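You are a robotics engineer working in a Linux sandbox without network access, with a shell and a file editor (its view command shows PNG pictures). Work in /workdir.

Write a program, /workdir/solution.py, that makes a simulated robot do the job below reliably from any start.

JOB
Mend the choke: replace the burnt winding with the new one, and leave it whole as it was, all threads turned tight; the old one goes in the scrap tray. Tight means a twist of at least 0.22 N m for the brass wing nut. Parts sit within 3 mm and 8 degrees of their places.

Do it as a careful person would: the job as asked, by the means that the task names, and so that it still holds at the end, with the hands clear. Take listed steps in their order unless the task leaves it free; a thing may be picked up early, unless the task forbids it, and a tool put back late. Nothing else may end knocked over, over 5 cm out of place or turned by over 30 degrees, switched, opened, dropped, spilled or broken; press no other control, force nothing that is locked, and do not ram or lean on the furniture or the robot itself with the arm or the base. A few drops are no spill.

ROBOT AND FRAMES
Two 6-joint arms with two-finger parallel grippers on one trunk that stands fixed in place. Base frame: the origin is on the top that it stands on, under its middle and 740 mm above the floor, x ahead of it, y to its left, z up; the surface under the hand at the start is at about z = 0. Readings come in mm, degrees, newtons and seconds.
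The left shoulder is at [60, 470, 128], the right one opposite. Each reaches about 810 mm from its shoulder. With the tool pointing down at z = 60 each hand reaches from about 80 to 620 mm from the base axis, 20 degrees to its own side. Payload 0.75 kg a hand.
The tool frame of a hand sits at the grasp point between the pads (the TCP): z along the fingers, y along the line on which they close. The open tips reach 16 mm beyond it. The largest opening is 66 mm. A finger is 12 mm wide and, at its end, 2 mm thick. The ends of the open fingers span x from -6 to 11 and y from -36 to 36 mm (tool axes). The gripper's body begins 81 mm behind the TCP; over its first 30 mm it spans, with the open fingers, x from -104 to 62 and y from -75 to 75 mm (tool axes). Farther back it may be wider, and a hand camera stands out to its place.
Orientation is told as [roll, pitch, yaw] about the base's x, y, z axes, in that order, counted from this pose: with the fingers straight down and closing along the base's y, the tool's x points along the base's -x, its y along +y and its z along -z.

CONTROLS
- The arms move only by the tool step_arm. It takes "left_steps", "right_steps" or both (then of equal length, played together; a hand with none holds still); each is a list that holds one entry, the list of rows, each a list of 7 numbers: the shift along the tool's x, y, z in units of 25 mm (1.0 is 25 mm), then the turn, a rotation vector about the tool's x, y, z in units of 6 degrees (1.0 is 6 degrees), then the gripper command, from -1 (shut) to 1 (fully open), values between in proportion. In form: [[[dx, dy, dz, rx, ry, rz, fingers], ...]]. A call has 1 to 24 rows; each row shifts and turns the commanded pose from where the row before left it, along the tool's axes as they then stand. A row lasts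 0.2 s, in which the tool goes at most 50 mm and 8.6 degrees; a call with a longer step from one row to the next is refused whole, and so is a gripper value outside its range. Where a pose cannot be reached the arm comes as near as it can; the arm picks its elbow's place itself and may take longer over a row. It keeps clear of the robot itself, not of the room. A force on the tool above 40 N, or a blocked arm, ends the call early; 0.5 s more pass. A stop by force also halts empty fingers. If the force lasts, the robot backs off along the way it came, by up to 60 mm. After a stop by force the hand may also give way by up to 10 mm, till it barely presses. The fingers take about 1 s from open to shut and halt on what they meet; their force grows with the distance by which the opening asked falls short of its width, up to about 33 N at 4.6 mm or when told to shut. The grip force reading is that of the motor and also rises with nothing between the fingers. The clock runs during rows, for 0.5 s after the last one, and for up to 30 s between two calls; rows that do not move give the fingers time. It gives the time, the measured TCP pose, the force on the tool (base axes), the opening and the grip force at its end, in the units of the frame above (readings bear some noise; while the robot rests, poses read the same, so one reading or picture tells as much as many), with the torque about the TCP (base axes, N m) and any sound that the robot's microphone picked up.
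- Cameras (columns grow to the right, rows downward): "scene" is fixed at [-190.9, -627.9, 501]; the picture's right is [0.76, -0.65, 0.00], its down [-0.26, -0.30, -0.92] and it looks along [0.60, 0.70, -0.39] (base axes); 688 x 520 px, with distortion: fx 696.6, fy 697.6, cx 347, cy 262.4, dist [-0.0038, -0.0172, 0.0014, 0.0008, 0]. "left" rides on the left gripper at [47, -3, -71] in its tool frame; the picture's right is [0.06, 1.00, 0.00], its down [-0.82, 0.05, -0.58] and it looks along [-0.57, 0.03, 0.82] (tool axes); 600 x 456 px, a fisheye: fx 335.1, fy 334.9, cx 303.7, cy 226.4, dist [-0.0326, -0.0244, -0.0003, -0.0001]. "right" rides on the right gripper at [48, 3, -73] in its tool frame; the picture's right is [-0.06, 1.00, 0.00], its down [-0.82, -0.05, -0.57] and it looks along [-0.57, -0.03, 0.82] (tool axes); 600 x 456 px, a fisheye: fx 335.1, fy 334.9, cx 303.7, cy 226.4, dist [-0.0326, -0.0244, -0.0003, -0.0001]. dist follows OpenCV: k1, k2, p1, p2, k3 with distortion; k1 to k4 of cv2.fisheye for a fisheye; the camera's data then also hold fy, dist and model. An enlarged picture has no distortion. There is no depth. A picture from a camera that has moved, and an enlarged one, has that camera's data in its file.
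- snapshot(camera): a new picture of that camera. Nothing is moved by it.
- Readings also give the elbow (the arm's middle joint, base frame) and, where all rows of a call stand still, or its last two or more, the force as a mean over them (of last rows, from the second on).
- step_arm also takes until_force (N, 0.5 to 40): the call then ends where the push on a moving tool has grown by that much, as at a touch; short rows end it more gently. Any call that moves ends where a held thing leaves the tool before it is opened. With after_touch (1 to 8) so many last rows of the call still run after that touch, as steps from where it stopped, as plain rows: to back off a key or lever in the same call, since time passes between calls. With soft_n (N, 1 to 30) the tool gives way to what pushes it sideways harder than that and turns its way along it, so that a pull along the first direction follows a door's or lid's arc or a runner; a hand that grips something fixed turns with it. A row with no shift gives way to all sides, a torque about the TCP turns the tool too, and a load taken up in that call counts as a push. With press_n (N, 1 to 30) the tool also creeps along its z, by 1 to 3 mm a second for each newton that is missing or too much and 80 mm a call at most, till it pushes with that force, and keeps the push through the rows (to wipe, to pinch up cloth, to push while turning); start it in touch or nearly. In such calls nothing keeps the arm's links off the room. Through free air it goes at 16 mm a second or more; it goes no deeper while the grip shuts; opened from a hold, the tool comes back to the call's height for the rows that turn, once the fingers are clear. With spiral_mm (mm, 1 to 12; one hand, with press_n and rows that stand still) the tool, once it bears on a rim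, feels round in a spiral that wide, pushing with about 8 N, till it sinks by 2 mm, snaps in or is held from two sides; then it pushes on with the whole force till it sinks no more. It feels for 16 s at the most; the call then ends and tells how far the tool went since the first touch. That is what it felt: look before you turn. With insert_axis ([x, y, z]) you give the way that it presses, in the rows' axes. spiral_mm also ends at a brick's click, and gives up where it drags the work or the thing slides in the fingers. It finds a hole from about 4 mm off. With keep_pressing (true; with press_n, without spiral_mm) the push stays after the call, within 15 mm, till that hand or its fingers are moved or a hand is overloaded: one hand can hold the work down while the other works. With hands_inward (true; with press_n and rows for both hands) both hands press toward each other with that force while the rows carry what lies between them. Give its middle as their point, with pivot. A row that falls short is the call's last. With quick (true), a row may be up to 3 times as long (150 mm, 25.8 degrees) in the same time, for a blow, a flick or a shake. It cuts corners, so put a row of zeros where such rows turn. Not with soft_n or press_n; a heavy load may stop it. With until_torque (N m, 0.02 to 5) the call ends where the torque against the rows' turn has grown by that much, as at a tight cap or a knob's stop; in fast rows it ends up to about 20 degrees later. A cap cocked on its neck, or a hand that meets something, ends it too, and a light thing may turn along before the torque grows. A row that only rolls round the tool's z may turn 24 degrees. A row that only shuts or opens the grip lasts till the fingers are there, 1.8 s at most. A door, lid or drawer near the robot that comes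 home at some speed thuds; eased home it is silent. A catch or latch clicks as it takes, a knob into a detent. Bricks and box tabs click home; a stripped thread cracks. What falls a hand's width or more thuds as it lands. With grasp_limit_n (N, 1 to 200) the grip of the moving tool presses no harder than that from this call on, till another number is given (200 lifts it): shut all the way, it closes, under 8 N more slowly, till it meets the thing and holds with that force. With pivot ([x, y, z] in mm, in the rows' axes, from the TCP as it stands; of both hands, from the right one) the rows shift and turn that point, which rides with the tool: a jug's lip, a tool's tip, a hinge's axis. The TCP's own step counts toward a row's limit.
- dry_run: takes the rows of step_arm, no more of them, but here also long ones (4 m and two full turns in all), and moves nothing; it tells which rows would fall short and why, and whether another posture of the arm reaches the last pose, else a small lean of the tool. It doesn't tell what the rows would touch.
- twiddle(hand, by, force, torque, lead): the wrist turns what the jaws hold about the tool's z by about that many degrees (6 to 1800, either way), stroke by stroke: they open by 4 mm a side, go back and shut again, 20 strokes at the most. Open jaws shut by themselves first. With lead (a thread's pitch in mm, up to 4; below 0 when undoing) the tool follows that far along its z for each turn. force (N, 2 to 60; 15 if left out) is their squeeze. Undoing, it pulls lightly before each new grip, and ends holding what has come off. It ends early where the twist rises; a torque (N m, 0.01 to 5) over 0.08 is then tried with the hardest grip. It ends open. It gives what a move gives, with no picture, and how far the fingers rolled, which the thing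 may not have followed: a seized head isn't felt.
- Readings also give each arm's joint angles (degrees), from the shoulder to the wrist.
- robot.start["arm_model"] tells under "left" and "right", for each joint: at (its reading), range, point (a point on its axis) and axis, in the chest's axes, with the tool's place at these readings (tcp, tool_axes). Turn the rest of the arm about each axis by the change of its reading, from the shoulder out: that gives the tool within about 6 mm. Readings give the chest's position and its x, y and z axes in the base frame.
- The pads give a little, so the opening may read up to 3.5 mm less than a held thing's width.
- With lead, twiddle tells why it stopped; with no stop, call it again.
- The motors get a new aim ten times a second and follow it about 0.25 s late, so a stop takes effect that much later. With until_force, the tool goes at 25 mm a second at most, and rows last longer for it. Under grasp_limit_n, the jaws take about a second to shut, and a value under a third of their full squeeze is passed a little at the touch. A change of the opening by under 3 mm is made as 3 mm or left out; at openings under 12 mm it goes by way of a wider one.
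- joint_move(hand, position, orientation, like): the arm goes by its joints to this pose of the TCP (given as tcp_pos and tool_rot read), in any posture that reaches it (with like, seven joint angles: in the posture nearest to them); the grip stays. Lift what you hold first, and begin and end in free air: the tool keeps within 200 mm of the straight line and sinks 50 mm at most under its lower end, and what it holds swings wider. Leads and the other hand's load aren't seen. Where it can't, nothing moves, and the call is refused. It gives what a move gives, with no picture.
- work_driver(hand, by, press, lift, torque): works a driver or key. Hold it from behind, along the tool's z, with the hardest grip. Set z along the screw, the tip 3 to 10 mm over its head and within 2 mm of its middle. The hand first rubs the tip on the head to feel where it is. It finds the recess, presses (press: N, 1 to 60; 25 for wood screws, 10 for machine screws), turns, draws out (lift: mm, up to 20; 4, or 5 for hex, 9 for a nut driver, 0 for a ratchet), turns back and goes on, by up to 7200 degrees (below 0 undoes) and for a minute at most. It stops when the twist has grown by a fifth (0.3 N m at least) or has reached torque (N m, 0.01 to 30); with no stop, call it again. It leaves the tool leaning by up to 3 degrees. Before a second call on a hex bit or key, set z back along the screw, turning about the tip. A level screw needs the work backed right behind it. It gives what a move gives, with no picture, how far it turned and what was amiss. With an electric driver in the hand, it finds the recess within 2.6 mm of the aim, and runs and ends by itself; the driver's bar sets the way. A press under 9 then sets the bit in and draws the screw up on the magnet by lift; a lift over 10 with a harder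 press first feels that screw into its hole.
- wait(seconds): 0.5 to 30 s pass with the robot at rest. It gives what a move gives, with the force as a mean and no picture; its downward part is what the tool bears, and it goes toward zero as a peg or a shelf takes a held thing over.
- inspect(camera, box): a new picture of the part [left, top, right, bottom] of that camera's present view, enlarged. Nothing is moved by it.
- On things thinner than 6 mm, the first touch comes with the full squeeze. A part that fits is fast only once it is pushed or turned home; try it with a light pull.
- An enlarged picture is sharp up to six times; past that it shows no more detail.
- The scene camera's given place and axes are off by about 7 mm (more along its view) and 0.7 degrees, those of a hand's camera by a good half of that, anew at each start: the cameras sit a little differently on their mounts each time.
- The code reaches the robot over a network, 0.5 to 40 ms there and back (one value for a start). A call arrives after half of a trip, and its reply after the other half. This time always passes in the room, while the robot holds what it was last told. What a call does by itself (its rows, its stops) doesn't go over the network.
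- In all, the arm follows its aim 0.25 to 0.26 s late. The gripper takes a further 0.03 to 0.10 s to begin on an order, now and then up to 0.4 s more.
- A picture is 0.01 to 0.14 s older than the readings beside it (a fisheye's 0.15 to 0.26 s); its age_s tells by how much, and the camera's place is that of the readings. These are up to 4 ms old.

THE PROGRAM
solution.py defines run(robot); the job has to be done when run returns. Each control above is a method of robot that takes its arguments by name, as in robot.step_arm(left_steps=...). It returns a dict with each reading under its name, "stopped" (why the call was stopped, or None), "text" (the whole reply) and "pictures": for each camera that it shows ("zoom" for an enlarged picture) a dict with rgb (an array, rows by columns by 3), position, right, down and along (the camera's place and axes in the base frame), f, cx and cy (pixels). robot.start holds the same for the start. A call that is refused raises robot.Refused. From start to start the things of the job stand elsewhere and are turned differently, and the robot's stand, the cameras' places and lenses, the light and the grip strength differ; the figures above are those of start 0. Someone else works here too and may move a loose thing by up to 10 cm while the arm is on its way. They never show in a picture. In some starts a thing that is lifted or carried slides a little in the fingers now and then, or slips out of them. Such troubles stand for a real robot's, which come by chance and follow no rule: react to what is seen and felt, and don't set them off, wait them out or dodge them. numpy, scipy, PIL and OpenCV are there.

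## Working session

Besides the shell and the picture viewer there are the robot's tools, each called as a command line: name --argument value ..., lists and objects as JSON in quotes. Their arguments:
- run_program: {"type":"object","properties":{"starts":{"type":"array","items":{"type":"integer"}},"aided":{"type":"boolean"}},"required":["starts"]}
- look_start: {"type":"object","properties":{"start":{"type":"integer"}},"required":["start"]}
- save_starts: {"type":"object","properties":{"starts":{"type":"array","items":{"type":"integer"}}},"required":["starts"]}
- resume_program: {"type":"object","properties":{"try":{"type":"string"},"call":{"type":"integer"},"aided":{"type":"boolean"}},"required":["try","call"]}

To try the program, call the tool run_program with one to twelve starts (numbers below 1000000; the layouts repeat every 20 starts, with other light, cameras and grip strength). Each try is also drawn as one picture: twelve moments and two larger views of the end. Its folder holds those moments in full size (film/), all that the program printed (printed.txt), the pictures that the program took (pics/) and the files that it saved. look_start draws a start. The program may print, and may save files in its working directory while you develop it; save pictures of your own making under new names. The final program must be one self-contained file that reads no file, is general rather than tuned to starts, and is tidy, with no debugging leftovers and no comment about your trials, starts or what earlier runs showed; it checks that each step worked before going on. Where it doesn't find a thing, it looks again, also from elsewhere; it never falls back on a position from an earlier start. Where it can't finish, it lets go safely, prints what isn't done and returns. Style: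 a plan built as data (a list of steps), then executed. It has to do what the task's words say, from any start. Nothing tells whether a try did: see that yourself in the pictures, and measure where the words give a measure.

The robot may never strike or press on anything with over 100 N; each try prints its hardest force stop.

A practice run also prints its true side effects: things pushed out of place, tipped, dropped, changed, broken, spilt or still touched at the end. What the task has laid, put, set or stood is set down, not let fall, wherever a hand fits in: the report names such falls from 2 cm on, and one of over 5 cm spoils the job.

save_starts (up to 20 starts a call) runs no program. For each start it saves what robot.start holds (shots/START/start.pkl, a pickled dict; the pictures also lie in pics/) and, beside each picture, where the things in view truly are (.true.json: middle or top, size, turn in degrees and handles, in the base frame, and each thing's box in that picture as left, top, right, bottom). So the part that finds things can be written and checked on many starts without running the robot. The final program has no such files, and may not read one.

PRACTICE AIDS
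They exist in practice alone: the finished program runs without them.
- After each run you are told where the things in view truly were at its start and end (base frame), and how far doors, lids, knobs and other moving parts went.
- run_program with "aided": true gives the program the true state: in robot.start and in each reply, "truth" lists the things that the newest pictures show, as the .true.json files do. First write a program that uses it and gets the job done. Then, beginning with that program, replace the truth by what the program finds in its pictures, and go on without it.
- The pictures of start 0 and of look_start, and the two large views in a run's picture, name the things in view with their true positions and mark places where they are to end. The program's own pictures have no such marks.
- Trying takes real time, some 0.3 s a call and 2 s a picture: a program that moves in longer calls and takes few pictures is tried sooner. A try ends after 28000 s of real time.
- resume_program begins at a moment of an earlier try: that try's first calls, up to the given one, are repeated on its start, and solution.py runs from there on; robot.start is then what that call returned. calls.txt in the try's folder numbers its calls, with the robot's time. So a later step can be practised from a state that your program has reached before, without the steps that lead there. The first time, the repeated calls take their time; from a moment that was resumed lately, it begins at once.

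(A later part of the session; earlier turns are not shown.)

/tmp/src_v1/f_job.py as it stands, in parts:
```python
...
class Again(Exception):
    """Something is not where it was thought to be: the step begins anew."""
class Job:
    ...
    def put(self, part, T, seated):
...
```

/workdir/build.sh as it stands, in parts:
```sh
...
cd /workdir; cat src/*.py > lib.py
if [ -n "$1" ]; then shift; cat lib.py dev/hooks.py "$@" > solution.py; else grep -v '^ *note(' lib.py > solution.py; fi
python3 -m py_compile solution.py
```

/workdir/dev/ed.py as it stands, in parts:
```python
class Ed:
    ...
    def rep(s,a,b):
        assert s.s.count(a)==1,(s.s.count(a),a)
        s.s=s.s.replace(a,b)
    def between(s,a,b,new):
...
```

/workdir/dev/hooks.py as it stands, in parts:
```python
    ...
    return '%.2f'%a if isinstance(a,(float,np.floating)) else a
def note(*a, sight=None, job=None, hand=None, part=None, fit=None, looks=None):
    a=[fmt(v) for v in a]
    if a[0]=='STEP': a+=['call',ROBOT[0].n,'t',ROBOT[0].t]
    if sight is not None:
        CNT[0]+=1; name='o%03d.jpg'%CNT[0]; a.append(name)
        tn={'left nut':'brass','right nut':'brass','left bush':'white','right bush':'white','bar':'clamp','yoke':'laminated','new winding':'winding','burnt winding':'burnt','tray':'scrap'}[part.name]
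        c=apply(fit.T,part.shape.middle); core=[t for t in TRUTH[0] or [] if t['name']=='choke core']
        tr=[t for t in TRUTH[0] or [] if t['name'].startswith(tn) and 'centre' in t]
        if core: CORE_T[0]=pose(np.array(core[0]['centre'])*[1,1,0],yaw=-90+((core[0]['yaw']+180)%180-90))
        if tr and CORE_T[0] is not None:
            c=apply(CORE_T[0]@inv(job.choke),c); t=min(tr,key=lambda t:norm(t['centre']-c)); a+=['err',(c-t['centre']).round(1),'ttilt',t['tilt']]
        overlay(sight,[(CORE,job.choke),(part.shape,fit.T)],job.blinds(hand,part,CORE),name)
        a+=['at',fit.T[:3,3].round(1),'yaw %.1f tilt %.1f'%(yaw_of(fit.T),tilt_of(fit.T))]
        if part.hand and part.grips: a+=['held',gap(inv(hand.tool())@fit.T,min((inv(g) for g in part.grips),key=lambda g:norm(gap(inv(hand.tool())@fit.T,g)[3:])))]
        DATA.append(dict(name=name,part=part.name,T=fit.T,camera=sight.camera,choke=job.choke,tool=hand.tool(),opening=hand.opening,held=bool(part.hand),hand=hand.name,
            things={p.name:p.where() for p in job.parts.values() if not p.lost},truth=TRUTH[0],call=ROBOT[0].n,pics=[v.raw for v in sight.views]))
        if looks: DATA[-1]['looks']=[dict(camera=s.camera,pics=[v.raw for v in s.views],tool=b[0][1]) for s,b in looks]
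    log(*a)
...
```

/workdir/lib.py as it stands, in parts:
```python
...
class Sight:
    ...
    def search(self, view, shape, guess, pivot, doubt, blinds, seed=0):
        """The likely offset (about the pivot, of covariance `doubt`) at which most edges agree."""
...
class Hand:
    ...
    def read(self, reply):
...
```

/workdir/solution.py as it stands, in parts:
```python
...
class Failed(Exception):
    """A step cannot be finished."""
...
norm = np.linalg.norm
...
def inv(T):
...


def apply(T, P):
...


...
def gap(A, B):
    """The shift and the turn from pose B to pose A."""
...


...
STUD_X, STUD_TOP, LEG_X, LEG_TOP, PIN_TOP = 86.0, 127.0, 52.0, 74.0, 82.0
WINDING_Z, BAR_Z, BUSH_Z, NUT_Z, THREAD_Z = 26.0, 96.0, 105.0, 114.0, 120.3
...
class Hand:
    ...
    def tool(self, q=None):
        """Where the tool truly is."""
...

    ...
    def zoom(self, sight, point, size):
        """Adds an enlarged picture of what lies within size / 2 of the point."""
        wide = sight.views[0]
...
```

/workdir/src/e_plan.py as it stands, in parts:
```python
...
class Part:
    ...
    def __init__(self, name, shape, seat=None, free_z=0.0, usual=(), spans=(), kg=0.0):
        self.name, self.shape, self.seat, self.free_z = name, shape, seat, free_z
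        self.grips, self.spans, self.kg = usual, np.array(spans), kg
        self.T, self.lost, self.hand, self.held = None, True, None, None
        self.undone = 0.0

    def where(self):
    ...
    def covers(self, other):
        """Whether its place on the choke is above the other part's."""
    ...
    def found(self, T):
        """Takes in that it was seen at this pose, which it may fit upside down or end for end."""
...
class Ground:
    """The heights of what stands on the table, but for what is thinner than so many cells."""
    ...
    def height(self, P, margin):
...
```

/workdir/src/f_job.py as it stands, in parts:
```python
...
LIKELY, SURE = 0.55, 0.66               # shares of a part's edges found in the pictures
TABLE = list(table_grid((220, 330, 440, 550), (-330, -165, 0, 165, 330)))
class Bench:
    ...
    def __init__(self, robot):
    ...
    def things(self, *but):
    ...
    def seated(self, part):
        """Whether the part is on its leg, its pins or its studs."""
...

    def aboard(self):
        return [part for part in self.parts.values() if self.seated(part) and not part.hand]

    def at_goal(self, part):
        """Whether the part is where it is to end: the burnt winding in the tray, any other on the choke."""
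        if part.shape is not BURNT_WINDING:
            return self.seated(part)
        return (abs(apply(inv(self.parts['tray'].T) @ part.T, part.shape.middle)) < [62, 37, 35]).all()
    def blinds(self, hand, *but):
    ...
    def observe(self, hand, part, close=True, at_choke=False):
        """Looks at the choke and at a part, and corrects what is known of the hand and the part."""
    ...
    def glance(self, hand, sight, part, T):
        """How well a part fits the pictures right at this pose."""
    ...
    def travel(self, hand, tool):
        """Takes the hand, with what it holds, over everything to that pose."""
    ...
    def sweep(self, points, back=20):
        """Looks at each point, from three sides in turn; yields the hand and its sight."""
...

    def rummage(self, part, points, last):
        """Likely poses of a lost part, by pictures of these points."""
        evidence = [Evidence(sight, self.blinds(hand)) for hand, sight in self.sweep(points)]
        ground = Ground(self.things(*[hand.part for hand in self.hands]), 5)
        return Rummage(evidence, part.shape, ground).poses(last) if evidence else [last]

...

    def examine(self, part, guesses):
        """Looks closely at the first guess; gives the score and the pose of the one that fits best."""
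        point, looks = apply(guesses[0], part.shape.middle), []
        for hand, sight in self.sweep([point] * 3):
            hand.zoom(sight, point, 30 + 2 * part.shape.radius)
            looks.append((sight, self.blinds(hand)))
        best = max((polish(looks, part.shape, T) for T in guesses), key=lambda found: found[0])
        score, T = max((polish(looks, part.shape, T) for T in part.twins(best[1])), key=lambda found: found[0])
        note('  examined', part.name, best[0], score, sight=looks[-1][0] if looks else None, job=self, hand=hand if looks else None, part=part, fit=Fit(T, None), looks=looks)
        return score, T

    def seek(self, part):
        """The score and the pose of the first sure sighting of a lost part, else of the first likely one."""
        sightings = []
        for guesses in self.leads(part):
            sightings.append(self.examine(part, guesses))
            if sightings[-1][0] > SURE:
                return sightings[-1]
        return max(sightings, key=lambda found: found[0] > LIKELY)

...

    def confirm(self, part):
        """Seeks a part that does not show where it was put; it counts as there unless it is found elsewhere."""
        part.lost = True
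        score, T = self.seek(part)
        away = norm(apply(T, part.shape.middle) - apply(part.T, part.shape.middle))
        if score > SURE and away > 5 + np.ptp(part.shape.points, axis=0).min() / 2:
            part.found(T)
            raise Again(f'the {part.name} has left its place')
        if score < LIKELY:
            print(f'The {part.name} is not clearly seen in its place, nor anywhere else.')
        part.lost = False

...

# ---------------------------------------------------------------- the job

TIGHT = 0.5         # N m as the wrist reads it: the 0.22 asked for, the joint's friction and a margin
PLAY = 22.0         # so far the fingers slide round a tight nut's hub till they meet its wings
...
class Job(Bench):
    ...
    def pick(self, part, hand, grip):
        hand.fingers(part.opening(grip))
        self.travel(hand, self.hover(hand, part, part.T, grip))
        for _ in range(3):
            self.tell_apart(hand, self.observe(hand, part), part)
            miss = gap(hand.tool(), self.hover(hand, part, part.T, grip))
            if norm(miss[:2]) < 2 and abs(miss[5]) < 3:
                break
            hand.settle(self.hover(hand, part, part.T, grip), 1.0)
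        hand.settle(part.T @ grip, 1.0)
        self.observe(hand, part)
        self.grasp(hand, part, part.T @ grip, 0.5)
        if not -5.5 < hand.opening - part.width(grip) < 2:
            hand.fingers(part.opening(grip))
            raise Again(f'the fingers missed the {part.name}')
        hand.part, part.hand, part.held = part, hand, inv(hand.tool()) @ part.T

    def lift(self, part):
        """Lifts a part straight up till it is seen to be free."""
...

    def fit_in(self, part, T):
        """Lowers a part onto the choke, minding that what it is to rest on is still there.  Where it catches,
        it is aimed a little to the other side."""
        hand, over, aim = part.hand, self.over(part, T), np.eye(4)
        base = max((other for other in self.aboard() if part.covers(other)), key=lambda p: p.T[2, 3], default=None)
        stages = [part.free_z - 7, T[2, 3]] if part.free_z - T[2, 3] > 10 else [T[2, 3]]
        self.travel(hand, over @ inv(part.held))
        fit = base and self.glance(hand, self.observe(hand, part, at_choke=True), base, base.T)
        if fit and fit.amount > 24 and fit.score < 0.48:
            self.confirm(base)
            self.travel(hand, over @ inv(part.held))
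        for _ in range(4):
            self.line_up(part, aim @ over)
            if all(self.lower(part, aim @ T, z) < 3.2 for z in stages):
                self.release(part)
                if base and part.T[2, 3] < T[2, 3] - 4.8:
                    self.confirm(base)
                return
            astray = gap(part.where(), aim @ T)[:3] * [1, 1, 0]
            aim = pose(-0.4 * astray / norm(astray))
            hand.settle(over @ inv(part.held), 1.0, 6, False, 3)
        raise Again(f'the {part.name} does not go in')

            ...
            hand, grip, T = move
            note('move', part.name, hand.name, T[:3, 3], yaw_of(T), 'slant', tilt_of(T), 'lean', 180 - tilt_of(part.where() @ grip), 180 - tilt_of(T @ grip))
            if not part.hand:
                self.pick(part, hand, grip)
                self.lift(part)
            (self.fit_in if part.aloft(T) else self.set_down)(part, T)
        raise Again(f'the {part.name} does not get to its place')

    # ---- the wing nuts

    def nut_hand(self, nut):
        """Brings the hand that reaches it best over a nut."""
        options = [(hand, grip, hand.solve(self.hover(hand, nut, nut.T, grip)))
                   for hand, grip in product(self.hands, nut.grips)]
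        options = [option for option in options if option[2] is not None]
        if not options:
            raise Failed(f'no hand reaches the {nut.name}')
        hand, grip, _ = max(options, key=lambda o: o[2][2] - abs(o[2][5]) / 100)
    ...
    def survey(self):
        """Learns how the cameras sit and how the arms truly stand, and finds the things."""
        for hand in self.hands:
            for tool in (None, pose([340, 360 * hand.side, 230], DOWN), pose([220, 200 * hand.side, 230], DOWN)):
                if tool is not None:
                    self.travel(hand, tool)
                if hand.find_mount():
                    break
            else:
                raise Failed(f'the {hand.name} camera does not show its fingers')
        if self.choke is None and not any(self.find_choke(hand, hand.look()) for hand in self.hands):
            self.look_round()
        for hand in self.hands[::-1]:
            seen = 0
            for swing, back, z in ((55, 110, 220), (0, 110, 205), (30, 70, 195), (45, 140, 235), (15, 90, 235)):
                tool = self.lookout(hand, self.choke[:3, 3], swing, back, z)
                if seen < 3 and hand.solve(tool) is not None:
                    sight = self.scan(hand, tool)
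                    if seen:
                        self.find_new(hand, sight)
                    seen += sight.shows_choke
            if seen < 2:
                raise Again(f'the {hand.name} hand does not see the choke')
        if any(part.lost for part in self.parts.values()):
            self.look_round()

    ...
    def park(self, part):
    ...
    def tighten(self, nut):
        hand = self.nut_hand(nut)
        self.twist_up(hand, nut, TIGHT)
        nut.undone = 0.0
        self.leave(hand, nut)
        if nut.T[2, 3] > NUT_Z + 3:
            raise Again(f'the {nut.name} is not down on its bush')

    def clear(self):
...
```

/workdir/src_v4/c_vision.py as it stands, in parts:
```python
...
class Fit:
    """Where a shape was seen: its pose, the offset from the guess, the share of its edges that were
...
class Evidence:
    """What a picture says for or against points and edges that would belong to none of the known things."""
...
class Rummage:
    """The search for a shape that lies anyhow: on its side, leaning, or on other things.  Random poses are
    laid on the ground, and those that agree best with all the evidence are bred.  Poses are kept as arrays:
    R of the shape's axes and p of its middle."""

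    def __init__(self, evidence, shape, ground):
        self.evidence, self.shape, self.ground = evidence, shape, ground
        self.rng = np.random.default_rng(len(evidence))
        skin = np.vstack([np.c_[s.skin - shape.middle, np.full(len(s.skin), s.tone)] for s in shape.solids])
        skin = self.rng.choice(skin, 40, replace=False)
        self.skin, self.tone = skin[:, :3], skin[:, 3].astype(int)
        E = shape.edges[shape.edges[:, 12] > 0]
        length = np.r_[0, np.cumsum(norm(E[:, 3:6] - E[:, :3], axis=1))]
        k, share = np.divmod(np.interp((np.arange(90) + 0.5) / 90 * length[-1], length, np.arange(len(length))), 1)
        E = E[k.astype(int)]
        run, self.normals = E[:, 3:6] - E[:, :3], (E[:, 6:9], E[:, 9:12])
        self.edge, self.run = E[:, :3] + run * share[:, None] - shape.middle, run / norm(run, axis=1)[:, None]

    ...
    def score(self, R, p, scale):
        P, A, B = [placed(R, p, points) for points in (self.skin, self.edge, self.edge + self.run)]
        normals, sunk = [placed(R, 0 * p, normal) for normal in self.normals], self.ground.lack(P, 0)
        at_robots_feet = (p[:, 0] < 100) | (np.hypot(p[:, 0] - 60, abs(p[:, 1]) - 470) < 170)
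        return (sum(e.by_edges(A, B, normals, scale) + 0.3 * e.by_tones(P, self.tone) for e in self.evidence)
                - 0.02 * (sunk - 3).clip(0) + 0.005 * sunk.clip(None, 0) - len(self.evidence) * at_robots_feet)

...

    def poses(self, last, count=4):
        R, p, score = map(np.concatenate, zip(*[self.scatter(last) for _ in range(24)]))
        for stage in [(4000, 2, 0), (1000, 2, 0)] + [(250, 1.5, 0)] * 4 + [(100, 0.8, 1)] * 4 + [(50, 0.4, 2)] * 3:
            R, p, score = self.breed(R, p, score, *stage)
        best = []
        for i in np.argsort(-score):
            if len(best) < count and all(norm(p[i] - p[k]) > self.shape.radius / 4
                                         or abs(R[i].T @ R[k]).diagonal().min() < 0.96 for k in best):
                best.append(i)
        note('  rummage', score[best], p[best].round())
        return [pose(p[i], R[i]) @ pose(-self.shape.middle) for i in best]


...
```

```bash
cd /workdir; grep -h "examined" runs/029_*/log.txt runs/030_*/log.txt | sed 's/  */ /g' | cut -c1-125; cat dev/alarms.py; python3 - <<'E'
import glob,re,numpy as np
Z=[]
for f in glob.glob('runs/02[5-9]_*/log.txt')+glob.glob('runs/03*/log.txt'):
    L=open(f).read().split('\n'); step=None; last=None
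    for l in L:
        if l.startswith('STEP') or l.startswith('END'):
            if step and step.startswith('STEP tighten') and last: Z.append((last,f))
            step=l; last=None
        m=re.search(r'see \w+ nut .* at \[\s*\S+\s+\S+\s+([\d.]+)',l)
        if m: last=float(m.group(1))
z=np.array([a for a,_ in Z]); print(len(z),np.percentile(z,[0,2,5,25,50,75,95,100])); print(sorted(Z)[:8])
E
```

```text
 examined new winding 0.72 0.72 o085.jpg err [-0.7 0.2 1.9] ttilt 0 at [363.3 80.7 27.9] yaw -88.4 tilt 1.1
 examined yoke 0.74 0.74 o092.jpg err [-0.7 1.1 1.7] ttilt 0 at [363.4 82.8 75.8] yaw -88.5 tilt 1.7
 examined new winding 0.02 0.02 o103.jpg err [165.4 233.4 -21.6] ttilt 0 at [543.3 363.7 34.7] yaw 134.4 tilt 108.6
 examined new winding 0.64 0.64 o104.jpg err [0.3 0.6 2.3] ttilt 0 at [364.9 81.9 28.3] yaw -87.8 tilt 1.4
 examined new winding 0.66 0.66 o105.jpg err [0.3 0.6 1.7] ttilt 0 at [364.8 81.7 27.7] yaw -87.7 tilt 0.9
 examined new winding 0.68 0.69 o106.jpg err [0.2 0.7 2.1] ttilt 0 at [364.6 81.8 28.1] yaw -88.2 tilt 1.0
 examined bar 0.80 0.80 o111.jpg err [ 0.8 -0.1 -0. ] ttilt 0 at [364.4 81.7 96.5] yaw -88.6 tilt 1.8
 examined left bush 0.63 0.63 o118.jpg err [-0.5 0.1 0.7] ttilt 0 at [362.8 166.8 106.2] yaw -88.6 tilt 0.3
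 examined left bush 0.57 0.57 o119.jpg err [-1. 1. -0.5] ttilt 0 at [362.3 167.7 105. ] yaw -88.6 tilt 0.0
 examined left bush 0.55 0.55 o120.jpg err [-0.5 0.1 1.7] ttilt 0 at [362.9 166.9 107.2] yaw -88.6 tilt 0.7
 examined left bush 0.57 0.57 o121.jpg err [-1. -0.1 1.1] ttilt 0 at [362.4 166.6 106.6] yaw -88.6 tilt 0.5
 examined left bush 0.57 0.57 o122.jpg err [-1. 0. 1.8] ttilt 0 at [362.3 166.8 107.3] yaw -88.6 tilt 0.6
 examined bar 0.01 0.01 o140.jpg err [ 185.7 -550.9 -54.6] ttilt 0 at [ 564.9 -461.9 42.9] yaw -82.5 tilt 39.5
 examined bar 0.67 0.67 o141.jpg err [-0.7 -0.6 1.2] ttilt 0 at [364. 81.1 97.7] yaw -89.1 tilt 3.4
 examined right bush 0.38 0.38 o150.jpg err [-1. -1. -0.5] ttilt 0 at [366.5 -4.2 105. ] yaw -88.6 tilt 0.0
 examined right bush 0.46 0.46 o151.jpg err [-3.6 -3.8 0.1] ttilt 0 at [364. -7.7 105.6] yaw -88.6 tilt 7.8
 examined right bush 0.46 0.46 o152.jpg err [-0.9 0.7 0.4] ttilt 0 at [366.6 -2.5 105.9] yaw -88.6 tilt 0.2
 examined right bush 0.44 0.43 o153.jpg err [-2.6 -1.5 -3.7] ttilt 0 at [364.8 -4.5 101.9] yaw -88.7 tilt 4.8
 examined right bush 0.39 0.39 o154.jpg err [-2.9 -1.9 -3. ] ttilt 0 at [364.4 -5.1 102.6] yaw -88.6 tilt 3.1
 examined new winding 0.31 0.31 o077.jpg err [0. 0. 0.] ttilt 0 at [308.3 22.2 26. ] yaw -91.2 tilt 0.0
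 examined new winding 0.67 0.70 o078.jpg err [ 0.3 -0. 1. ] ttilt 0 at [309.1 22.6 27.1] yaw -90.8 tilt 1.7
 examined yoke 0.68 0.68 o088.jpg err [ 0. 0.1 -0.9] ttilt 0 at [308.1 22.5 73.1] yaw -90.9 tilt 1.6
 examined new winding 0.39 0.39 o097.jpg err [0. 0. 0.] ttilt 0 at [308.3 22.2 26. ] yaw -91.2 tilt 0.0
 examined new winding 0.64 0.65 o098.jpg err [-0.4 -1.2 1.8] ttilt 0 at [307.7 20.7 27.8] yaw -91.2 tilt 0.6
 examined new winding 0.67 0.67 o099.jpg err [-0.1 -3.2 3.6] ttilt 0 at [308.4 18.1 29.6] yaw -92.0 tilt 2.2
 examined bar 0.83 0.83 o104.jpg err [ 0.8 -0.6 0.1] ttilt 0 at [309.2 21.6 96.6] yaw -91.1 tilt 1.2
 examined left bush 0.56 0.56 o112.jpg err [ 0.4 -0.9 1. ] ttilt 0 at [310.6 107.3 106.5] yaw -91.2 tilt 0.4
 examined left bush 0.44 0.44 o113.jpg err [-0. 0. -0.5] ttilt 0 at [310.2 108.1 105. ] yaw -91.2 tilt 0.0
 examined left bush 0.40 0.39 o114.jpg err [ 0.7 -0.9 -0.4] ttilt 0 at [311.4 106.4 105.2] yaw -91.8 tilt 12.2
 examined left bush 0.53 0.53 o115.jpg err [ 0.3 -0.8 1.2] ttilt 0 at [310.5 107.3 106.7] yaw -91.2 tilt 0.6
 examined left bush 0.41 0.41 o116.jpg err [-0. 0. -0.5] ttilt 0 at [310.2 108.1 105. ] yaw -91.2 tilt 0.0
 examined bar 0.76 0.76 o134.jpg err [ 0.4 -0.2 -0.3] ttilt 0 at [308.5 21.9 96.2] yaw -91.3 tilt 3.3
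 examined right bush 0.43 0.41 o143.jpg err [-1.1 -2.6 1.2] ttilt 0 at [307.2 -66.7 106.8] yaw -91.3 tilt 12.6
 examined right bush 0.33 0.34 o144.jpg err [-3.4 -1.9 1.1] ttilt 0 at [304.2 -66.1 106.6] yaw -91.4 tilt 6.3
 examined right bush 0.45 0.46 o145.jpg err [-1.9 -1.3 9.6] ttilt 0 at [305.7 -64.8 115.1] yaw -91.1 tilt 5.5
 examined right bush 0.46 0.43 o146.jpg err [-2.2 -0.3 -5.7] ttilt 0 at [304.3 -63.8 99.9] yaw -92.1 tilt 13.1
 examined right bush 0.45 0.47 o147.jpg err [-2.2 -0.8 -4.2] ttilt 0 at [304.7 -64.8 101.3] yaw -91.3 tilt 7.2
 examined yoke 0.84 0.84 o082.jpg err [0.2 1.6 1.6] ttilt 0 at [425.9 -80.6 1.7] yaw -91.2 tilt 3.5
 examined yoke 0.85 0.85 o084.jpg err [0.2 1.7 0.6] ttilt 0 at [ 443. -112.2 0.6] yaw -92.0 tilt 2.3
 examined new winding 0.82 0.82 o090.jpg err [-0.4 0.8 -0. ] ttilt 0 at [352.4 -38.6 26. ] yaw -91.8 tilt 0.8
 examined yoke 0.66 0.63 o098.jpg err [-0.1 0.8 2.3] ttilt 0 at [352.4 -38.9 76.3] yaw -91.9 tilt 0.8
 examined yoke 0.71 0.71 o099.jpg err [-0. 0.4 0.8] ttilt 0 at [352.6 -39.3 74.8] yaw -91.8 tilt 0.1
 examined new winding 0.36 0.36 o109.jpg err [ 0. -0. 0.] ttilt 0 at [352.6 -39.7 26. ] yaw -91.6 tilt 0.0
 examined new winding 0.74 0.74 o110.jpg err [-0.2 0.5 0.9] ttilt 0 at [352.6 -39.4 26.9] yaw -91.6 tilt 0.6
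 examined bar 0.78 0.78 o115.jpg err [0.6 0.1 0.8] ttilt 0 at [353.6 -39.6 97.4] yaw -91.6 tilt 4.9
 examined left bush 0.35 0.36 o124.jpg err [-1.3 2.8 -1.2] ttilt 0 at [354.7 48.4 104.4] yaw -91.4 tilt 12.3
 examined left bush 0.52 0.35 o125.jpg err [-1.4 3. -0.5] ttilt 0 at [354.1 48.7 105. ] yaw -91.4 tilt 7.6
 examined left bush 0.42 0.42 o126.jpg err [0.3 0.7 0.4] ttilt 0 at [354.9 46.6 106. ] yaw -91.8 tilt 10.0
 examined left bush 0.46 0.30 o127.jpg err [ 0.8 0.3 -1.9] ttilt 0 at [355.7 46. 103.7] yaw -91.9 tilt 6.4
 examined left bush 0.43 0.43 o128.jpg err [0.5 0.8 1.8] ttilt 0 at [355. 46.6 107.4] yaw -92.1 tilt 9.7
 examined new winding 0.02 0.02 o082.jpg err [ 218.6 -425.5 -23. ] ttilt 0 at [ 612.6 -377.4 22.4] yaw -57.4 tilt 80.8
 examined new winding 0.32 0.33 o083.jpg err [-0.4 -0.5 0.1] ttilt 0 at [363.8 82.8 26.1] yaw 1.3 tilt 0.0
 examined new winding 0.05 0.05 o084.jpg err [ 139.6 -479.8 -23. ] ttilt 0 at [ 535.1 -434.6 20.4] yaw -26.7 tilt 75.8
 examined new winding 0.03 0.03 o085.jpg err [ 132.9 -474.8 -25. ] ttilt 0 at [ 530. -431.5 22.8] yaw -65.7 tilt 87.1
 examined new winding 0.03 0.03 o086.jpg err [ 123.5 -452.2 -21.3] ttilt 0 at [ 520.1 -409.3 26.7] yaw -64.9 tilt 87.6
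 examined new winding 0.03 0.03 o087.jpg err [ 138.8 -449.3 -24.5] ttilt 0 at [ 535.3 -405.7 23.5] yaw -64.5 tilt 87.4
 examined yoke 0.08 0.09 o095.jpg err [-220. -385.6 -26.8] ttilt 0 at [ 163.3 -310.5 61. ] yaw -100.5 tilt 105.0
 examined yoke 0.62 0.62 o096.jpg err [-0.2 -0.1 0.7] ttilt 0 at [363.8 83.2 74.7] yaw -88.6 tilt 1.3
 examined yoke 0.11 0.11 o097.jpg err [-226.9 -397.7 -34.9] ttilt 0 at [ 150. -315.3 40.6] yaw -100.3 tilt 30.0
 examined yoke 0.07 0.14 o098.jpg err [-231.4 -396.3 -33.1] ttilt 0 at [ 146. -314.2 42.5] yaw -103.2 tilt 31.2
 examined yoke 0.09 0.09 o099.jpg err [-219. -386.5 -25.6] ttilt 0 at [ 157.7 -304. 49.8] yaw -102.4 tilt 29.7
 examined new winding 0.09 0.10 o106.jpg err [ 102.3 -267.7 -15. ] ttilt 0 at [ 471.6 -223.1 14.4] yaw 38.4 tilt 31.5
 examined new winding 0.67 0.68 o107.jpg err [ 2.3 -4.1 -9.5] ttilt 0 at [366.7 79.3 16.5] yaw 1.4 tilt 0.3
 examined new winding 0.41 0.33 o076.jpg err [ 64.2 -139.2 -10.7] ttilt 0 at [ 369.2 -152.1 22.2] yaw -47.7 tilt 45.7
 examined new winding 0.40 0.50 o077.jpg err [ 0.1 -1.7 0.2] ttilt 0 at [309.7 22. 26.2] yaw -5.4 tilt 2.7
 examined new winding 0.57 0.61 o078.jpg err [ 19.3 -175. -20.8] ttilt 0 at [ 300. -204.2 23.2] yaw 89.4 tilt 77.4
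 examined new winding 0.54 0.54 o079.jpg err [ 16.3 -171.9 -21.2] ttilt 0 at [ 297.5 -199.5 21.1] yaw 84.2 tilt 73.0
 examined new winding 0.59 0.59 o080.jpg err [ 10.9 -190.3 1.8] ttilt 0 at [ 335.4 -219.3 58.2] yaw -96.4 tilt 108.8
 examined new winding 0.59 0.61 o081.jpg err [ 17.2 -174.4 -17.4] ttilt 0 at [ 298.2 -202.3 25.2] yaw 89.7 tilt 73.9
 examined yoke 0.63 0.63 o092.jpg err [-0.2 -0.4 0.2] ttilt 0 at [307.9 24.3 74.3] yaw -90.6 tilt 4.0
 examined yoke 0.64 0.64 o093.jpg err [0.5 0.4 0.2] ttilt 0 at [309.1 24.7 74.2] yaw -91.1 tilt 0.8
 examined yoke 0.58 0.59 o094.jpg err [0.1 0.3 0.1] ttilt 0 at [308.2 24.8 74.1] yaw 89.1 tilt 3.4
 examined yoke 0.61 0.61 o095.jpg err [-0.2 0.1 0.8] ttilt 0 at [307.9 24.9 74.8] yaw -90.4 tilt 4.3
 examined yoke 0.62 0.62 o096.jpg err [0.2 0.3 0.7] ttilt 0 at [308.4 24.6 74.7] yaw 88.9 tilt 2.9
 examined new winding 0.12 0.13 o104.jpg err [ 36.7 -277.2 5.7] ttilt 0 at [ 328.9 -293.7 37. ] yaw -73.2 tilt 39.8
 examined new winding 0.71 0.72 o105.jpg err [ 0.7 0.1 -0.1] ttilt 0 at [309.4 23.2 25.9] yaw -91.3 tilt 0.1
 examined bar 0.67 0.67 o111.jpg err [ 0. -0.1 -0.2] ttilt 0 at [308.8 23.1 96.3] yaw -91.3 tilt 1.7
 examined left bush 0.67 0.67 o120.jpg err [0. 0.5 0.5] ttilt 0 at [310.8 109.6 106. ] yaw -91.4 tilt 0.2
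 examined bar 0.70 0.70 o138.jpg err [-0.7 -1.4 1.3] ttilt 0 at [308. 21.8 97.8] yaw -91.3 tilt 1.0
 examined right bush 0.59 0.60 o145.jpg err [-0.1 0.6 0.4] ttilt 0 at [307.5 -61.3 105.9] yaw -91.4 tilt 0.1
 examined right bush 0.68 0.68 o146.jpg err [-0.7 -0.3 1.1] ttilt 0 at [306.8 -62.1 106.6] yaw -91.4 tilt 0.2
 examined new winding 0.10 0.11 o185.jpg err [ 44.4 -317.9 -23.2] ttilt 0 at [ 335.9 -334.6 7.9] yaw -102.5 tilt 39.1
 examined new winding 0.70 0.70 o186.jpg err [ 1.4 -1.4 -2.9] ttilt 0 at [310. 22.7 23.1] yaw -91.3 tilt 0.1
 examined burnt winding 0.79 0.79 o190.jpg err [ 0.4 1.2 -1.4] ttilt 0 at [ 361.2 -252.1 2.6] yaw -91.3 tilt 0.3
 examined new winding 0.01 0.01 o087.jpg err [193.1 247.3 -14.7] ttilt 0 at [549. 245. 15.4] yaw 20.3 tilt 34.8
 examined new winding 0.00 0.00 o088.jpg err [ 0.3 -0.1 -0.1] ttilt 0 at [354.2 -37.2 25.9] yaw -91.8 tilt 0.4

# ======== false-alarm harness: every glance fails
_glance=Job.glance
def glance(job,hand,sight,part,T):
    fit=_glance(job,hand,sight,part,T); fit.score,fit.amount=0.3,50; return fit
Job.glance=glance
117 [111.4   111.764 114.    114.5   114.7   115.    115.62  116.3  ]
[(111.4, 'runs/031_start192/log.txt'), (111.5, 'runs/031_start192/log.txt'), (111.7, 'runs/031_start192/log.txt'), (111.9, 'runs/031_start192/log.txt'), (113.9, 'runs/031_start192/log.txt'), (114.0, 'runs/025_start78/log.txt'), (114.0, 'runs/031_start192/log.txt'), (114.1, 'runs/028_start124/log.txt')]
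```

```bash
cd /workdir; cp -r src src_v5; cat > /tmp/e1.py <<'E'
import sys; sys.path.insert(0,'dev')
from ed import Ed
with Ed('src/c_vision.py') as e:
    e.rep('''    def __init__(self, evidence, shape, ground):
        self.evidence, self.shape, self.ground = evidence, shape, ground
''','''    def __init__(self, evidence, shape, ground, bare):
        self.evidence, self.shape, self.ground, self.bare = evidence, shape, ground, bare
''')
    e.rep('''    laid on the ground, and those that agree best with all the evidence are bred.  Poses are kept as arrays:
    R of the shape's axes and p of its middle."""''','''    laid on the ground, or on the bare table alone, and those that agree best with all the evidence are bred.
    Poses are kept as arrays: R of the shape's axes and p of its middle."""''')
    e.rep('''        at_robots_feet = (p[:, 0] < 100) | (np.hypot(p[:, 0] - 60, abs(p[:, 1]) - 470) < 170)
''','''        at_robots_feet = (p[:, 0] < 100) | (np.hypot(p[:, 0] - 60, abs(p[:, 1]) - 470) < 170)
        barred = at_robots_feet | self.bare & (self.ground.height(p, 8) > 0)
''')
    e.rep("len(self.evidence) * at_robots_feet)","len(self.evidence) * barred)")
with Ed('src/e_plan.py') as e:
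    e.rep("        self.undone = 0.0\n","        self.undone, self.confirmed = 0.0, False\n")
with Ed('src/f_job.py') as e:
    e.between('    def rummage(self, part, points, last):','    def examine(self, part, guesses):','''    def rummage(self, part, points, last, *searches):
        """Likely poses of a lost part by pictures of these points: so many from each search, (bare, count)."""
        evidence = [Evidence(sight, self.blinds(hand)) for hand, sight in self.sweep(points)]
        ground = Ground(self.things(*[hand.part for hand in self.hands]), 5)
        note('  evidence', len(evidence), job=self, part=part, last=last)
        return [T for bare, count in searches if evidence
                for T in Rummage(evidence, part.shape, ground, bare).poses(last, count)] or [last]

    def leads(self, part):
        """Yields lists of guesses at a lost part: round about its last pose, right there, anywhere on the table."""
        def around(T):
            guesses = self.rummage(part, [apply(T, part.shape.middle)] * 3, T, (False, 4))
            near = part.seat is not None and norm(gap(guesses[0], self.choke)[:2]) < STUD_X + 30
            return guesses + [self.choke @ part.seat] if near else guesses
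        yield around(part.T)
        yield [part.T]
        yield from map(around, self.rummage(part, TABLE, part.T, (True, 1), (False, 3)))

''')
    e.rep('''"""The score and the pose of the first sure sighting of a lost part, else of the first likely one."""''',
          '''"""The score and the pose of a lost part's first sure sighting, else of its first likely or its best."""''')
    e.rep("return max(sightings, key=lambda found: found[0] > LIKELY)","return max(sightings, key=lambda found: min(found[0], LIKELY))")
    e.between('\n    def confirm(self, part):','\n\n# ---------------------------------------------------------------- the job','')
    e.rep('''    def aboard(self):
        return [part for part in self.parts.values() if self.seated(part) and not part.hand]
''','''    def aboard(self):
        return [part for part in self.parts.values() if self.seated(part) and not part.hand]

    def base(self, part):
        """The part that this one is to rest on, or None."""
        return max((other for other in self.aboard() if part.covers(other)), key=lambda p: p.T[2, 3], default=None)
''')
    e.between('    def fit_in(self, part, T):','        for _ in range(4):\n            self.line_up','''    def fit_in(self, part, T):
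        """Lowers a part onto the choke, minding that what it is to rest on is still there.  Where it catches,
        it is aimed a little to the other side."""
        hand, over, base, aim = part.hand, self.over(part, T), self.base(part), np.eye(4)
        stages = [part.free_z - 7, T[2, 3]] if part.free_z - T[2, 3] > 10 else [T[2, 3]]
        self.travel(hand, over @ inv(part.held))
        if base and not base.confirmed:
            fit = self.glance(hand, self.observe(hand, part, at_choke=True), base, base.T)
            if fit.amount > 24 and fit.score < 0.48:
                return self.confirm(base)
''')
    e.rep('''        hand.part, part.hand, part.held = part, hand, inv(hand.tool()) @ part.T

''','''        hand.part, part.hand, part.held, part.confirmed = part, hand, inv(hand.tool()) @ part.T, False

''')
    e.rep('''    # ---- the wing nuts
''','''    def empty_hands(self):
        for hand in self.hands:
            if hand.part:
                self.park(hand.part)

    def confirm(self, part):
        """Seeks a part that does not show where it was put.  Only a sure sighting elsewhere moves it."""
        self.empty_hands()
        part.lost = True
        score, T = self.seek(part)
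        away = norm(apply(T, part.shape.middle) - apply(part.T, part.shape.middle))
        if score > SURE and away > 5 + np.ptp(part.shape.points, axis=0).min() / 2:
            part.found(T)
            raise Again(f'the {part.name} has left its place')
        if score < 0.45:
            raise Failed(f'the {part.name} is not to be seen')
        part.lost, part.confirmed = False, True

    # ---- the wing nuts
''')
    e.rep('''        if nut.T[2, 3] > NUT_Z + 3:
            raise Again(f'the {nut.name} is not down on its bush')
''','''        if not NUT_Z - 1.5 < nut.T[2, 3] < NUT_Z + 3:
            self.confirm(self.base(nut))
            raise Again(f'the {nut.name} does not bear on its bush')

    def check(self, *parts):
        """Looks from the side whether these parts are still where they were put."""
        unseen = list(parts)
        while unseen:
            part = unseen[0]
            point = apply(part.T, part.shape.middle)
            for hand, sight in self.sweep([point] * 3, 110):
                hand.zoom(sight, point, 230)
                note('  check', part.name, sight=sight, job=self, hand=hand, part=part, fit=Fit(part.T, None))
                fits = [self.glance(hand, sight, other, other.T) for other in unseen]
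                unseen = [other for other, fit in zip(unseen, fits) if fit.score < 0.64 or fit.amount < 10]
                if part not in unseen:
                    break
            else:
                self.confirm(unseen.pop(0))
''')
    e.rep('''        for hand in self.hands:
            if hand.part:
                self.park(hand.part)
        for hand in sorted(''','''        self.empty_hands()
        for hand in sorted(''')
with Ed('dev/hooks.py') as e:
    e.rep("fit=None, looks=None):","fit=None, looks=None, last=None):")
E
python3 /tmp/e1.py; cat dev/ed.py; ./build.sh; python3 dev/lint.py; cp final_v1.py solution.py; diff -r src src_v5 | grep -c '^[<>]'; sed -n '/def look_round/,/^class Job/p' src/f_job.py
```

```text
class Ed:
    def __init__(s,p): s.p='/workdir/'+p; s.s=open(s.p).read()
    def rep(s,a,b):
        assert s.s.count(a)==1,(s.s.count(a),a)
        s.s=s.s.replace(a,b)
    def between(s,a,b,new):
        i=s.s.index(a); j=s.s.index(b,i) if b else len(s.s); s.s=s.s[:i]+new+s.s[j:]
    def __enter__(s): return s
    def __exit__(s,e,*a):
        if e is None: open(s.p,'w').write(s.s)
117
    def look_round(self):
        """Makes sure of the choke's place, then finds whatever is lost."""
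        near = HUB[:3, 3] if self.choke is None else self.choke[:3, 3]
        points = [near] * 3 + sorted(TABLE, key=lambda p: norm(p - near))
        if not any(sight.shows_choke for _, sight in self.sweep(points)):
            raise Failed('the choke is not to be seen')
        for part in self.parts.values():
            if part.T is None:
                for hand, sight in self.sweep(points):
                    self.find_new(hand, sight)
                    if not part.lost:
                        break
            elif part.lost:
                score, T = self.seek(part)
                if score > LIKELY:
                    part.found(T)
            if part.lost:
                raise Failed(f'the {part.name} is not to be seen')


# ---------------------------------------------------------------- the job

TIGHT = 0.5         # N m as the wrist reads it: the 0.22 asked for, the joint's friction and a margin
PLAY = 22.0         # so far the fingers slide round a tight nut's hub till they meet its wings
LAG = 10.0          # so far a dragged part stays behind the hand's command


class Job(Bench):
```

```bash
cd /workdir; cat > /tmp/e2.py <<'E'
import sys; sys.path.insert(0,'dev')
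from ed import Ed
with Ed('src/c_vision.py') as e:
    e.rep('''    def __init__(self, evidence, shape, ground, bare):
        self.evidence, self.shape, self.ground, self.bare = evidence, shape, ground, bare
''','''    def __init__(self, evidence, shape, ground):
        self.evidence, self.shape, self.ground, self.bare = evidence, shape, ground, False
''')
    e.rep('''    laid on the ground, or on the bare table alone, and those that agree best with all the evidence are bred.
    Poses are kept as arrays: R of the shape's axes and p of its middle."""''','''    laid on the ground, and those that agree best with all the evidence are bred.  Poses are kept as arrays:
    R of the shape's axes and p of its middle."""''')
    e.rep('''    def poses(self, last, count=4):
''','''    def poses(self, last, count=4, bare=False):
        """The likeliest poses; with `bare`, only those on the bare table."""
        if not self.evidence:
            return [last]
        self.bare = bare
''')
with Ed('src/f_job.py') as e:
    e.between('    def rummage(self, part, points, last, *searches):','    def examine(self, part, guesses):','''    def rummage(self, part, points):
        """The search for a lost part in pictures of these points."""
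        evidence = [Evidence(sight, self.blinds(hand)) for hand, sight in self.sweep(points)]
        return Rummage(evidence, part.shape, Ground(self.things(*[hand.part for hand in self.hands]), 5))

    def leads(self, part):
        """Yields lists of guesses at a lost part: round about its last pose, right there, anywhere on the table."""
        def around(T):
            guesses = self.rummage(part, [apply(T, part.shape.middle)] * 3).poses(T)
            near = part.seat is not None and norm(gap(guesses[0], self.choke)[:2]) < STUD_X + 30
            return guesses + [self.choke @ part.seat] if near else guesses
        yield around(part.T)
        yield [part.T]
        table = self.rummage(part, TABLE)
        yield from map(around, table.poses(part.T, 1, True) + table.poses(part.T, 3))

''')
E
python3 /tmp/e2.py; ./build.sh; python3 dev/lint.py; ./build.sh dev dev/thefts.py
```

```text
(no output)
```

run_program --starts '[192,134,128,129]' --aided true

```text
start 192: the program ran to its end; ended at 2795 s after 1800 calls; force stops 0; side effects: none; picture: runs/032_start192/film.png
truly, at the start (base frame, mm): winding middle [370.0, 22.0, 49.0], turned -90.0 degrees; winding middle [418.0, 120.0, 23.0], turned 171.0 degrees; winding middle [370.0, -82.0, 49.0], turned -90.0 degrees; laminated iron yoke middle [370.0, -30.0, 85.0], turned -90.0 degrees; clamp bar middle [370.0, -30.0, 101.0], turned -90.0 degrees; white insulating bush middle [370.0, 56.0, 109.0], turned -90.0 degrees; white insulating bush middle [370.0, -116.0, 109.0], turned -90.0 degrees; brass wing nut middle [370.0, 56.0, 124.0], turned -90.0 degrees; brass wing nut middle [370.0, -116.0, 124.0], turned -90.0 degrees; burnt winding middle [370.0, -30.0, 49.0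], turned -90.0 degrees; scrap tray top [430.0, -300.0, 4.0], turned -90.0 degrees; choke core middle [370.0, -30.0, 64.0], turned -90.0 degrees; scrap tray middle [430.0, -300.0, 16.0], turned -90.0 degrees
truly, at the end (base frame, mm): winding middle [370.0, 22.0, 49.0], turned -90.0 degrees; winding middle [370.0, -30.0, 49.0], turned 90.0 degrees; winding middle [370.0, -82.0, 49.0], turned -90.0 degrees; laminated iron yoke middle [370.0, -30.0, 85.0], turned -90.0 degrees; clamp bar middle [371.0, -31.0, 100.0], turned -90.0 degrees; white insulating bush middle [371.0, 55.0, 109.0], turned -152.0 degrees; white insulating bush middle [370.0, -116.0, 109.0], turned -90.0 degrees; brass wing nut middle [371.0, 56.0, 124.0], turned -146.0 degrees; brass wing nut middle [370.0, -116.0, 124.0], turned -176.0 degrees; burnt winding middle [432.0, -301.0, 27.0], turned -90.0 degrees; scrap tray top [430.0, -300.0, 4.0], turned -90.0 degrees; scrap tray middle [430.0, -300.0, 16.0], turned -90.0 degrees; choke core middle [370.0, -30.0, 64.0], turned -90.0 degrees
The choke is mended.

start 134: the program ran to its end; ended at 2851 s after 1930 calls; force stops 0; side effects: none; picture: runs/032_start134/film.png
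truly, at the start (base frame, mm): winding middle [320.0, 72.0, 49.0], turned -90.0 degrees; winding middle [457.0, 173.0, 23.0], turned -73.0 degrees; winding middle [320.0, -32.0, 49.0], turned -90.0 degrees; laminated iron yoke middle [320.0, 20.0, 85.0], turned -90.0 degrees; clamp bar middle [320.0, 20.0, 101.0], turned -90.0 degrees; white insulating bush middle [320.0, 106.0, 109.0], turned -90.0 degrees; white insulating bush middle [320.0, -66.0, 109.0], turned -90.0 degrees; brass wing nut middle [320.0, 106.0, 124.0], turned -90.0 degrees; brass wing nut middle [320.0, -66.0, 124.0], turned -90.0 degrees; burnt winding middle [320.0, 20.0, 49.0], turned -90.0 degrees; scrap tray top [380.0, -250.0, 4.0], turned -90.0 degrees; choke core middle [320.0, 20.0, 64.0], turned -90.0 degrees; scrap tray middle [380.0, -250.0, 16.0], turned -90.0 degrees
truly, at the end (base frame, mm): winding middle [320.0, 73.0, 49.0], turned -90.0 degrees; winding middle [320.0, 20.0, 49.0], turned 90.0 degrees; winding middle [320.0, -31.0, 49.0], turned -90.0 degrees; laminated iron yoke middle [320.0, 20.0, 85.0], turned -90.0 degrees; clamp bar middle [320.0, 20.0, 100.0], turned -90.0 degrees; white insulating bush middle [320.0, 107.0, 109.0], turned -53.0 degrees; white insulating bush middle [321.0, -65.0, 109.0], turned -90.0 degrees; brass wing nut middle [320.0, 107.0, 124.0], turned -161.0 degrees; brass wing nut middle [320.0, -65.0, 124.0], turned -154.0 degrees; burnt winding middle [380.0, -252.0, 27.0], turned -90.0 degrees; scrap tray top [380.0, -250.0, 4.0], turned -90.0 degrees; scrap tray middle [380.0, -250.0, 16.0], turned -90.0 degrees; choke core middle [320.0, 21.0, 64.0], turned -90.0 degrees
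The choke is mended.

start 128: the program ran to its end; ended at 3252 s after 2284 calls; force stops 0; side effects: none; picture: runs/032_start128/film.png
truly, at the start (base frame, mm): winding middle [370.0, 122.0, 49.0], turned -90.0 degrees; winding middle [488.0, 147.0, 23.0], turned 10.0 degrees; winding middle [370.0, 18.0, 49.0], turned -90.0 degrees; laminated iron yoke middle [370.0, 70.0, 85.0], turned -90.0 degrees; clamp bar middle [370.0, 70.0, 101.0], turned -90.0 degrees; white insulating bush middle [370.0, 156.0, 109.0], turned -90.0 degrees; white insulating bush middle [370.0, -16.0, 109.0], turned -90.0 degrees; brass wing nut middle [370.0, 156.0, 124.0], turned -90.0 degrees; brass wing nut middle [370.0, -16.0, 124.0], turned -90.0 degrees; burnt winding middle [370.0, 70.0, 49.0], turned -90.0 degrees; scrap tray top [430.0, -200.0, 4.0], turned -90.0 degrees; choke core middle [370.0, 70.0, 64.0], turned -90.0 degrees; scrap tray middle [430.0, -200.0, 16.0], turned -90.0 degrees
truly, at the end (base frame, mm): winding middle [369.0, 122.0, 49.0], turned -90.0 degrees; winding middle [370.0, 70.0, 49.0], turned -90.0 degrees; winding middle [370.0, 18.0, 49.0], turned -90.0 degrees; laminated iron yoke middle [370.0, 70.0, 85.0], turned -90.0 degrees; clamp bar middle [369.0, 69.0, 100.0], turned -90.0 degrees; white insulating bush middle [369.0, 156.0, 109.0], turned -91.0 degrees; white insulating bush middle [370.0, -16.0, 109.0], turned -90.0 degrees; brass wing nut middle [369.0, 156.0, 124.0], turned 152.0 degrees; brass wing nut middle [370.0, -16.0, 124.0], turned -148.0 degrees; burnt winding middle [430.0, -199.0, 27.0], turned -90.0 degrees; scrap tray top [430.0, -200.0, 4.0], turned -90.0 degrees; scrap tray middle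 [430.0, -200.0, 16.0], turned -90.0 degrees; choke core middle [369.0, 70.0, 64.0], turned -90.0 degrees; cream pole wedge middle [404.0, -735.0, 34.0], turned 2.0 degrees
The choke is mended.

start 129: the program ran to its end; ended at 2861 s after 1941 calls; force stops 0; side effects: none; picture: runs/032_start129/film.png
truly, at the start (base frame, mm): winding middle [370.0, 122.0, 49.0], turned -90.0 degrees; winding middle [510.0, 155.0, 23.0], turned 92.0 degrees; winding middle [370.0, 18.0, 49.0], turned -90.0 degrees; laminated iron yoke middle [370.0, 70.0, 85.0], turned -90.0 degrees; clamp bar middle [370.0, 70.0, 101.0], turned -90.0 degrees; white insulating bush middle [370.0, 156.0, 109.0], turned -90.0 degrees; white insulating bush middle [370.0, -16.0, 109.0], turned -90.0 degrees; brass wing nut middle [370.0, 156.0, 124.0], turned -90.0 degrees; brass wing nut middle [370.0, -16.0, 124.0], turned -90.0 degrees; burnt winding middle [370.0, 70.0, 49.0], turned -90.0 degrees; scrap tray top [430.0, -200.0, 4.0], turned -90.0 degrees; scrap tray middle [430.0, -200.0, 16.0], turned -90.0 degrees; choke core middle [370.0, 70.0, 64.0], turned -90.0 degrees
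truly, at the end (base frame, mm): winding middle [376.0, 118.0, 49.0], turned -84.0 degrees; winding middle [381.0, 66.0, 49.0], turned -85.0 degrees; winding middle [386.0, 15.0, 49.0], turned -85.0 degrees; laminated iron yoke middle [381.0, 66.0, 85.0], turned -84.0 degrees; clamp bar middle [382.0, 66.0, 100.0], turned -84.0 degrees; white insulating bush middle [372.0, 152.0, 109.0], turned -131.0 degrees; white insulating bush middle [390.0, -19.0, 109.0], turned -84.0 degrees; brass wing nut middle [373.0, 152.0, 124.0], turned 159.0 degrees; brass wing nut middle [390.0, -19.0, 124.0], turned -119.0 degrees; burnt winding middle [540.0, -198.0, 23.0], turned -90.0 degrees; scrap tray top [430.0, -200.0, 4.0], turned -90.0 degrees; scrap tray middle [430.0, -200.0, 16.0], turned -90.0 degrees; choke core middle [381.0, 66.0, 64.0], turned -84.0 degrees; cream pole wedge middle [404.0, -735.0, 34.0], turned 2.0 degrees
Stopped: the burnt winding is not to be seen.  Not done: check new winding burnt winding, clear
```

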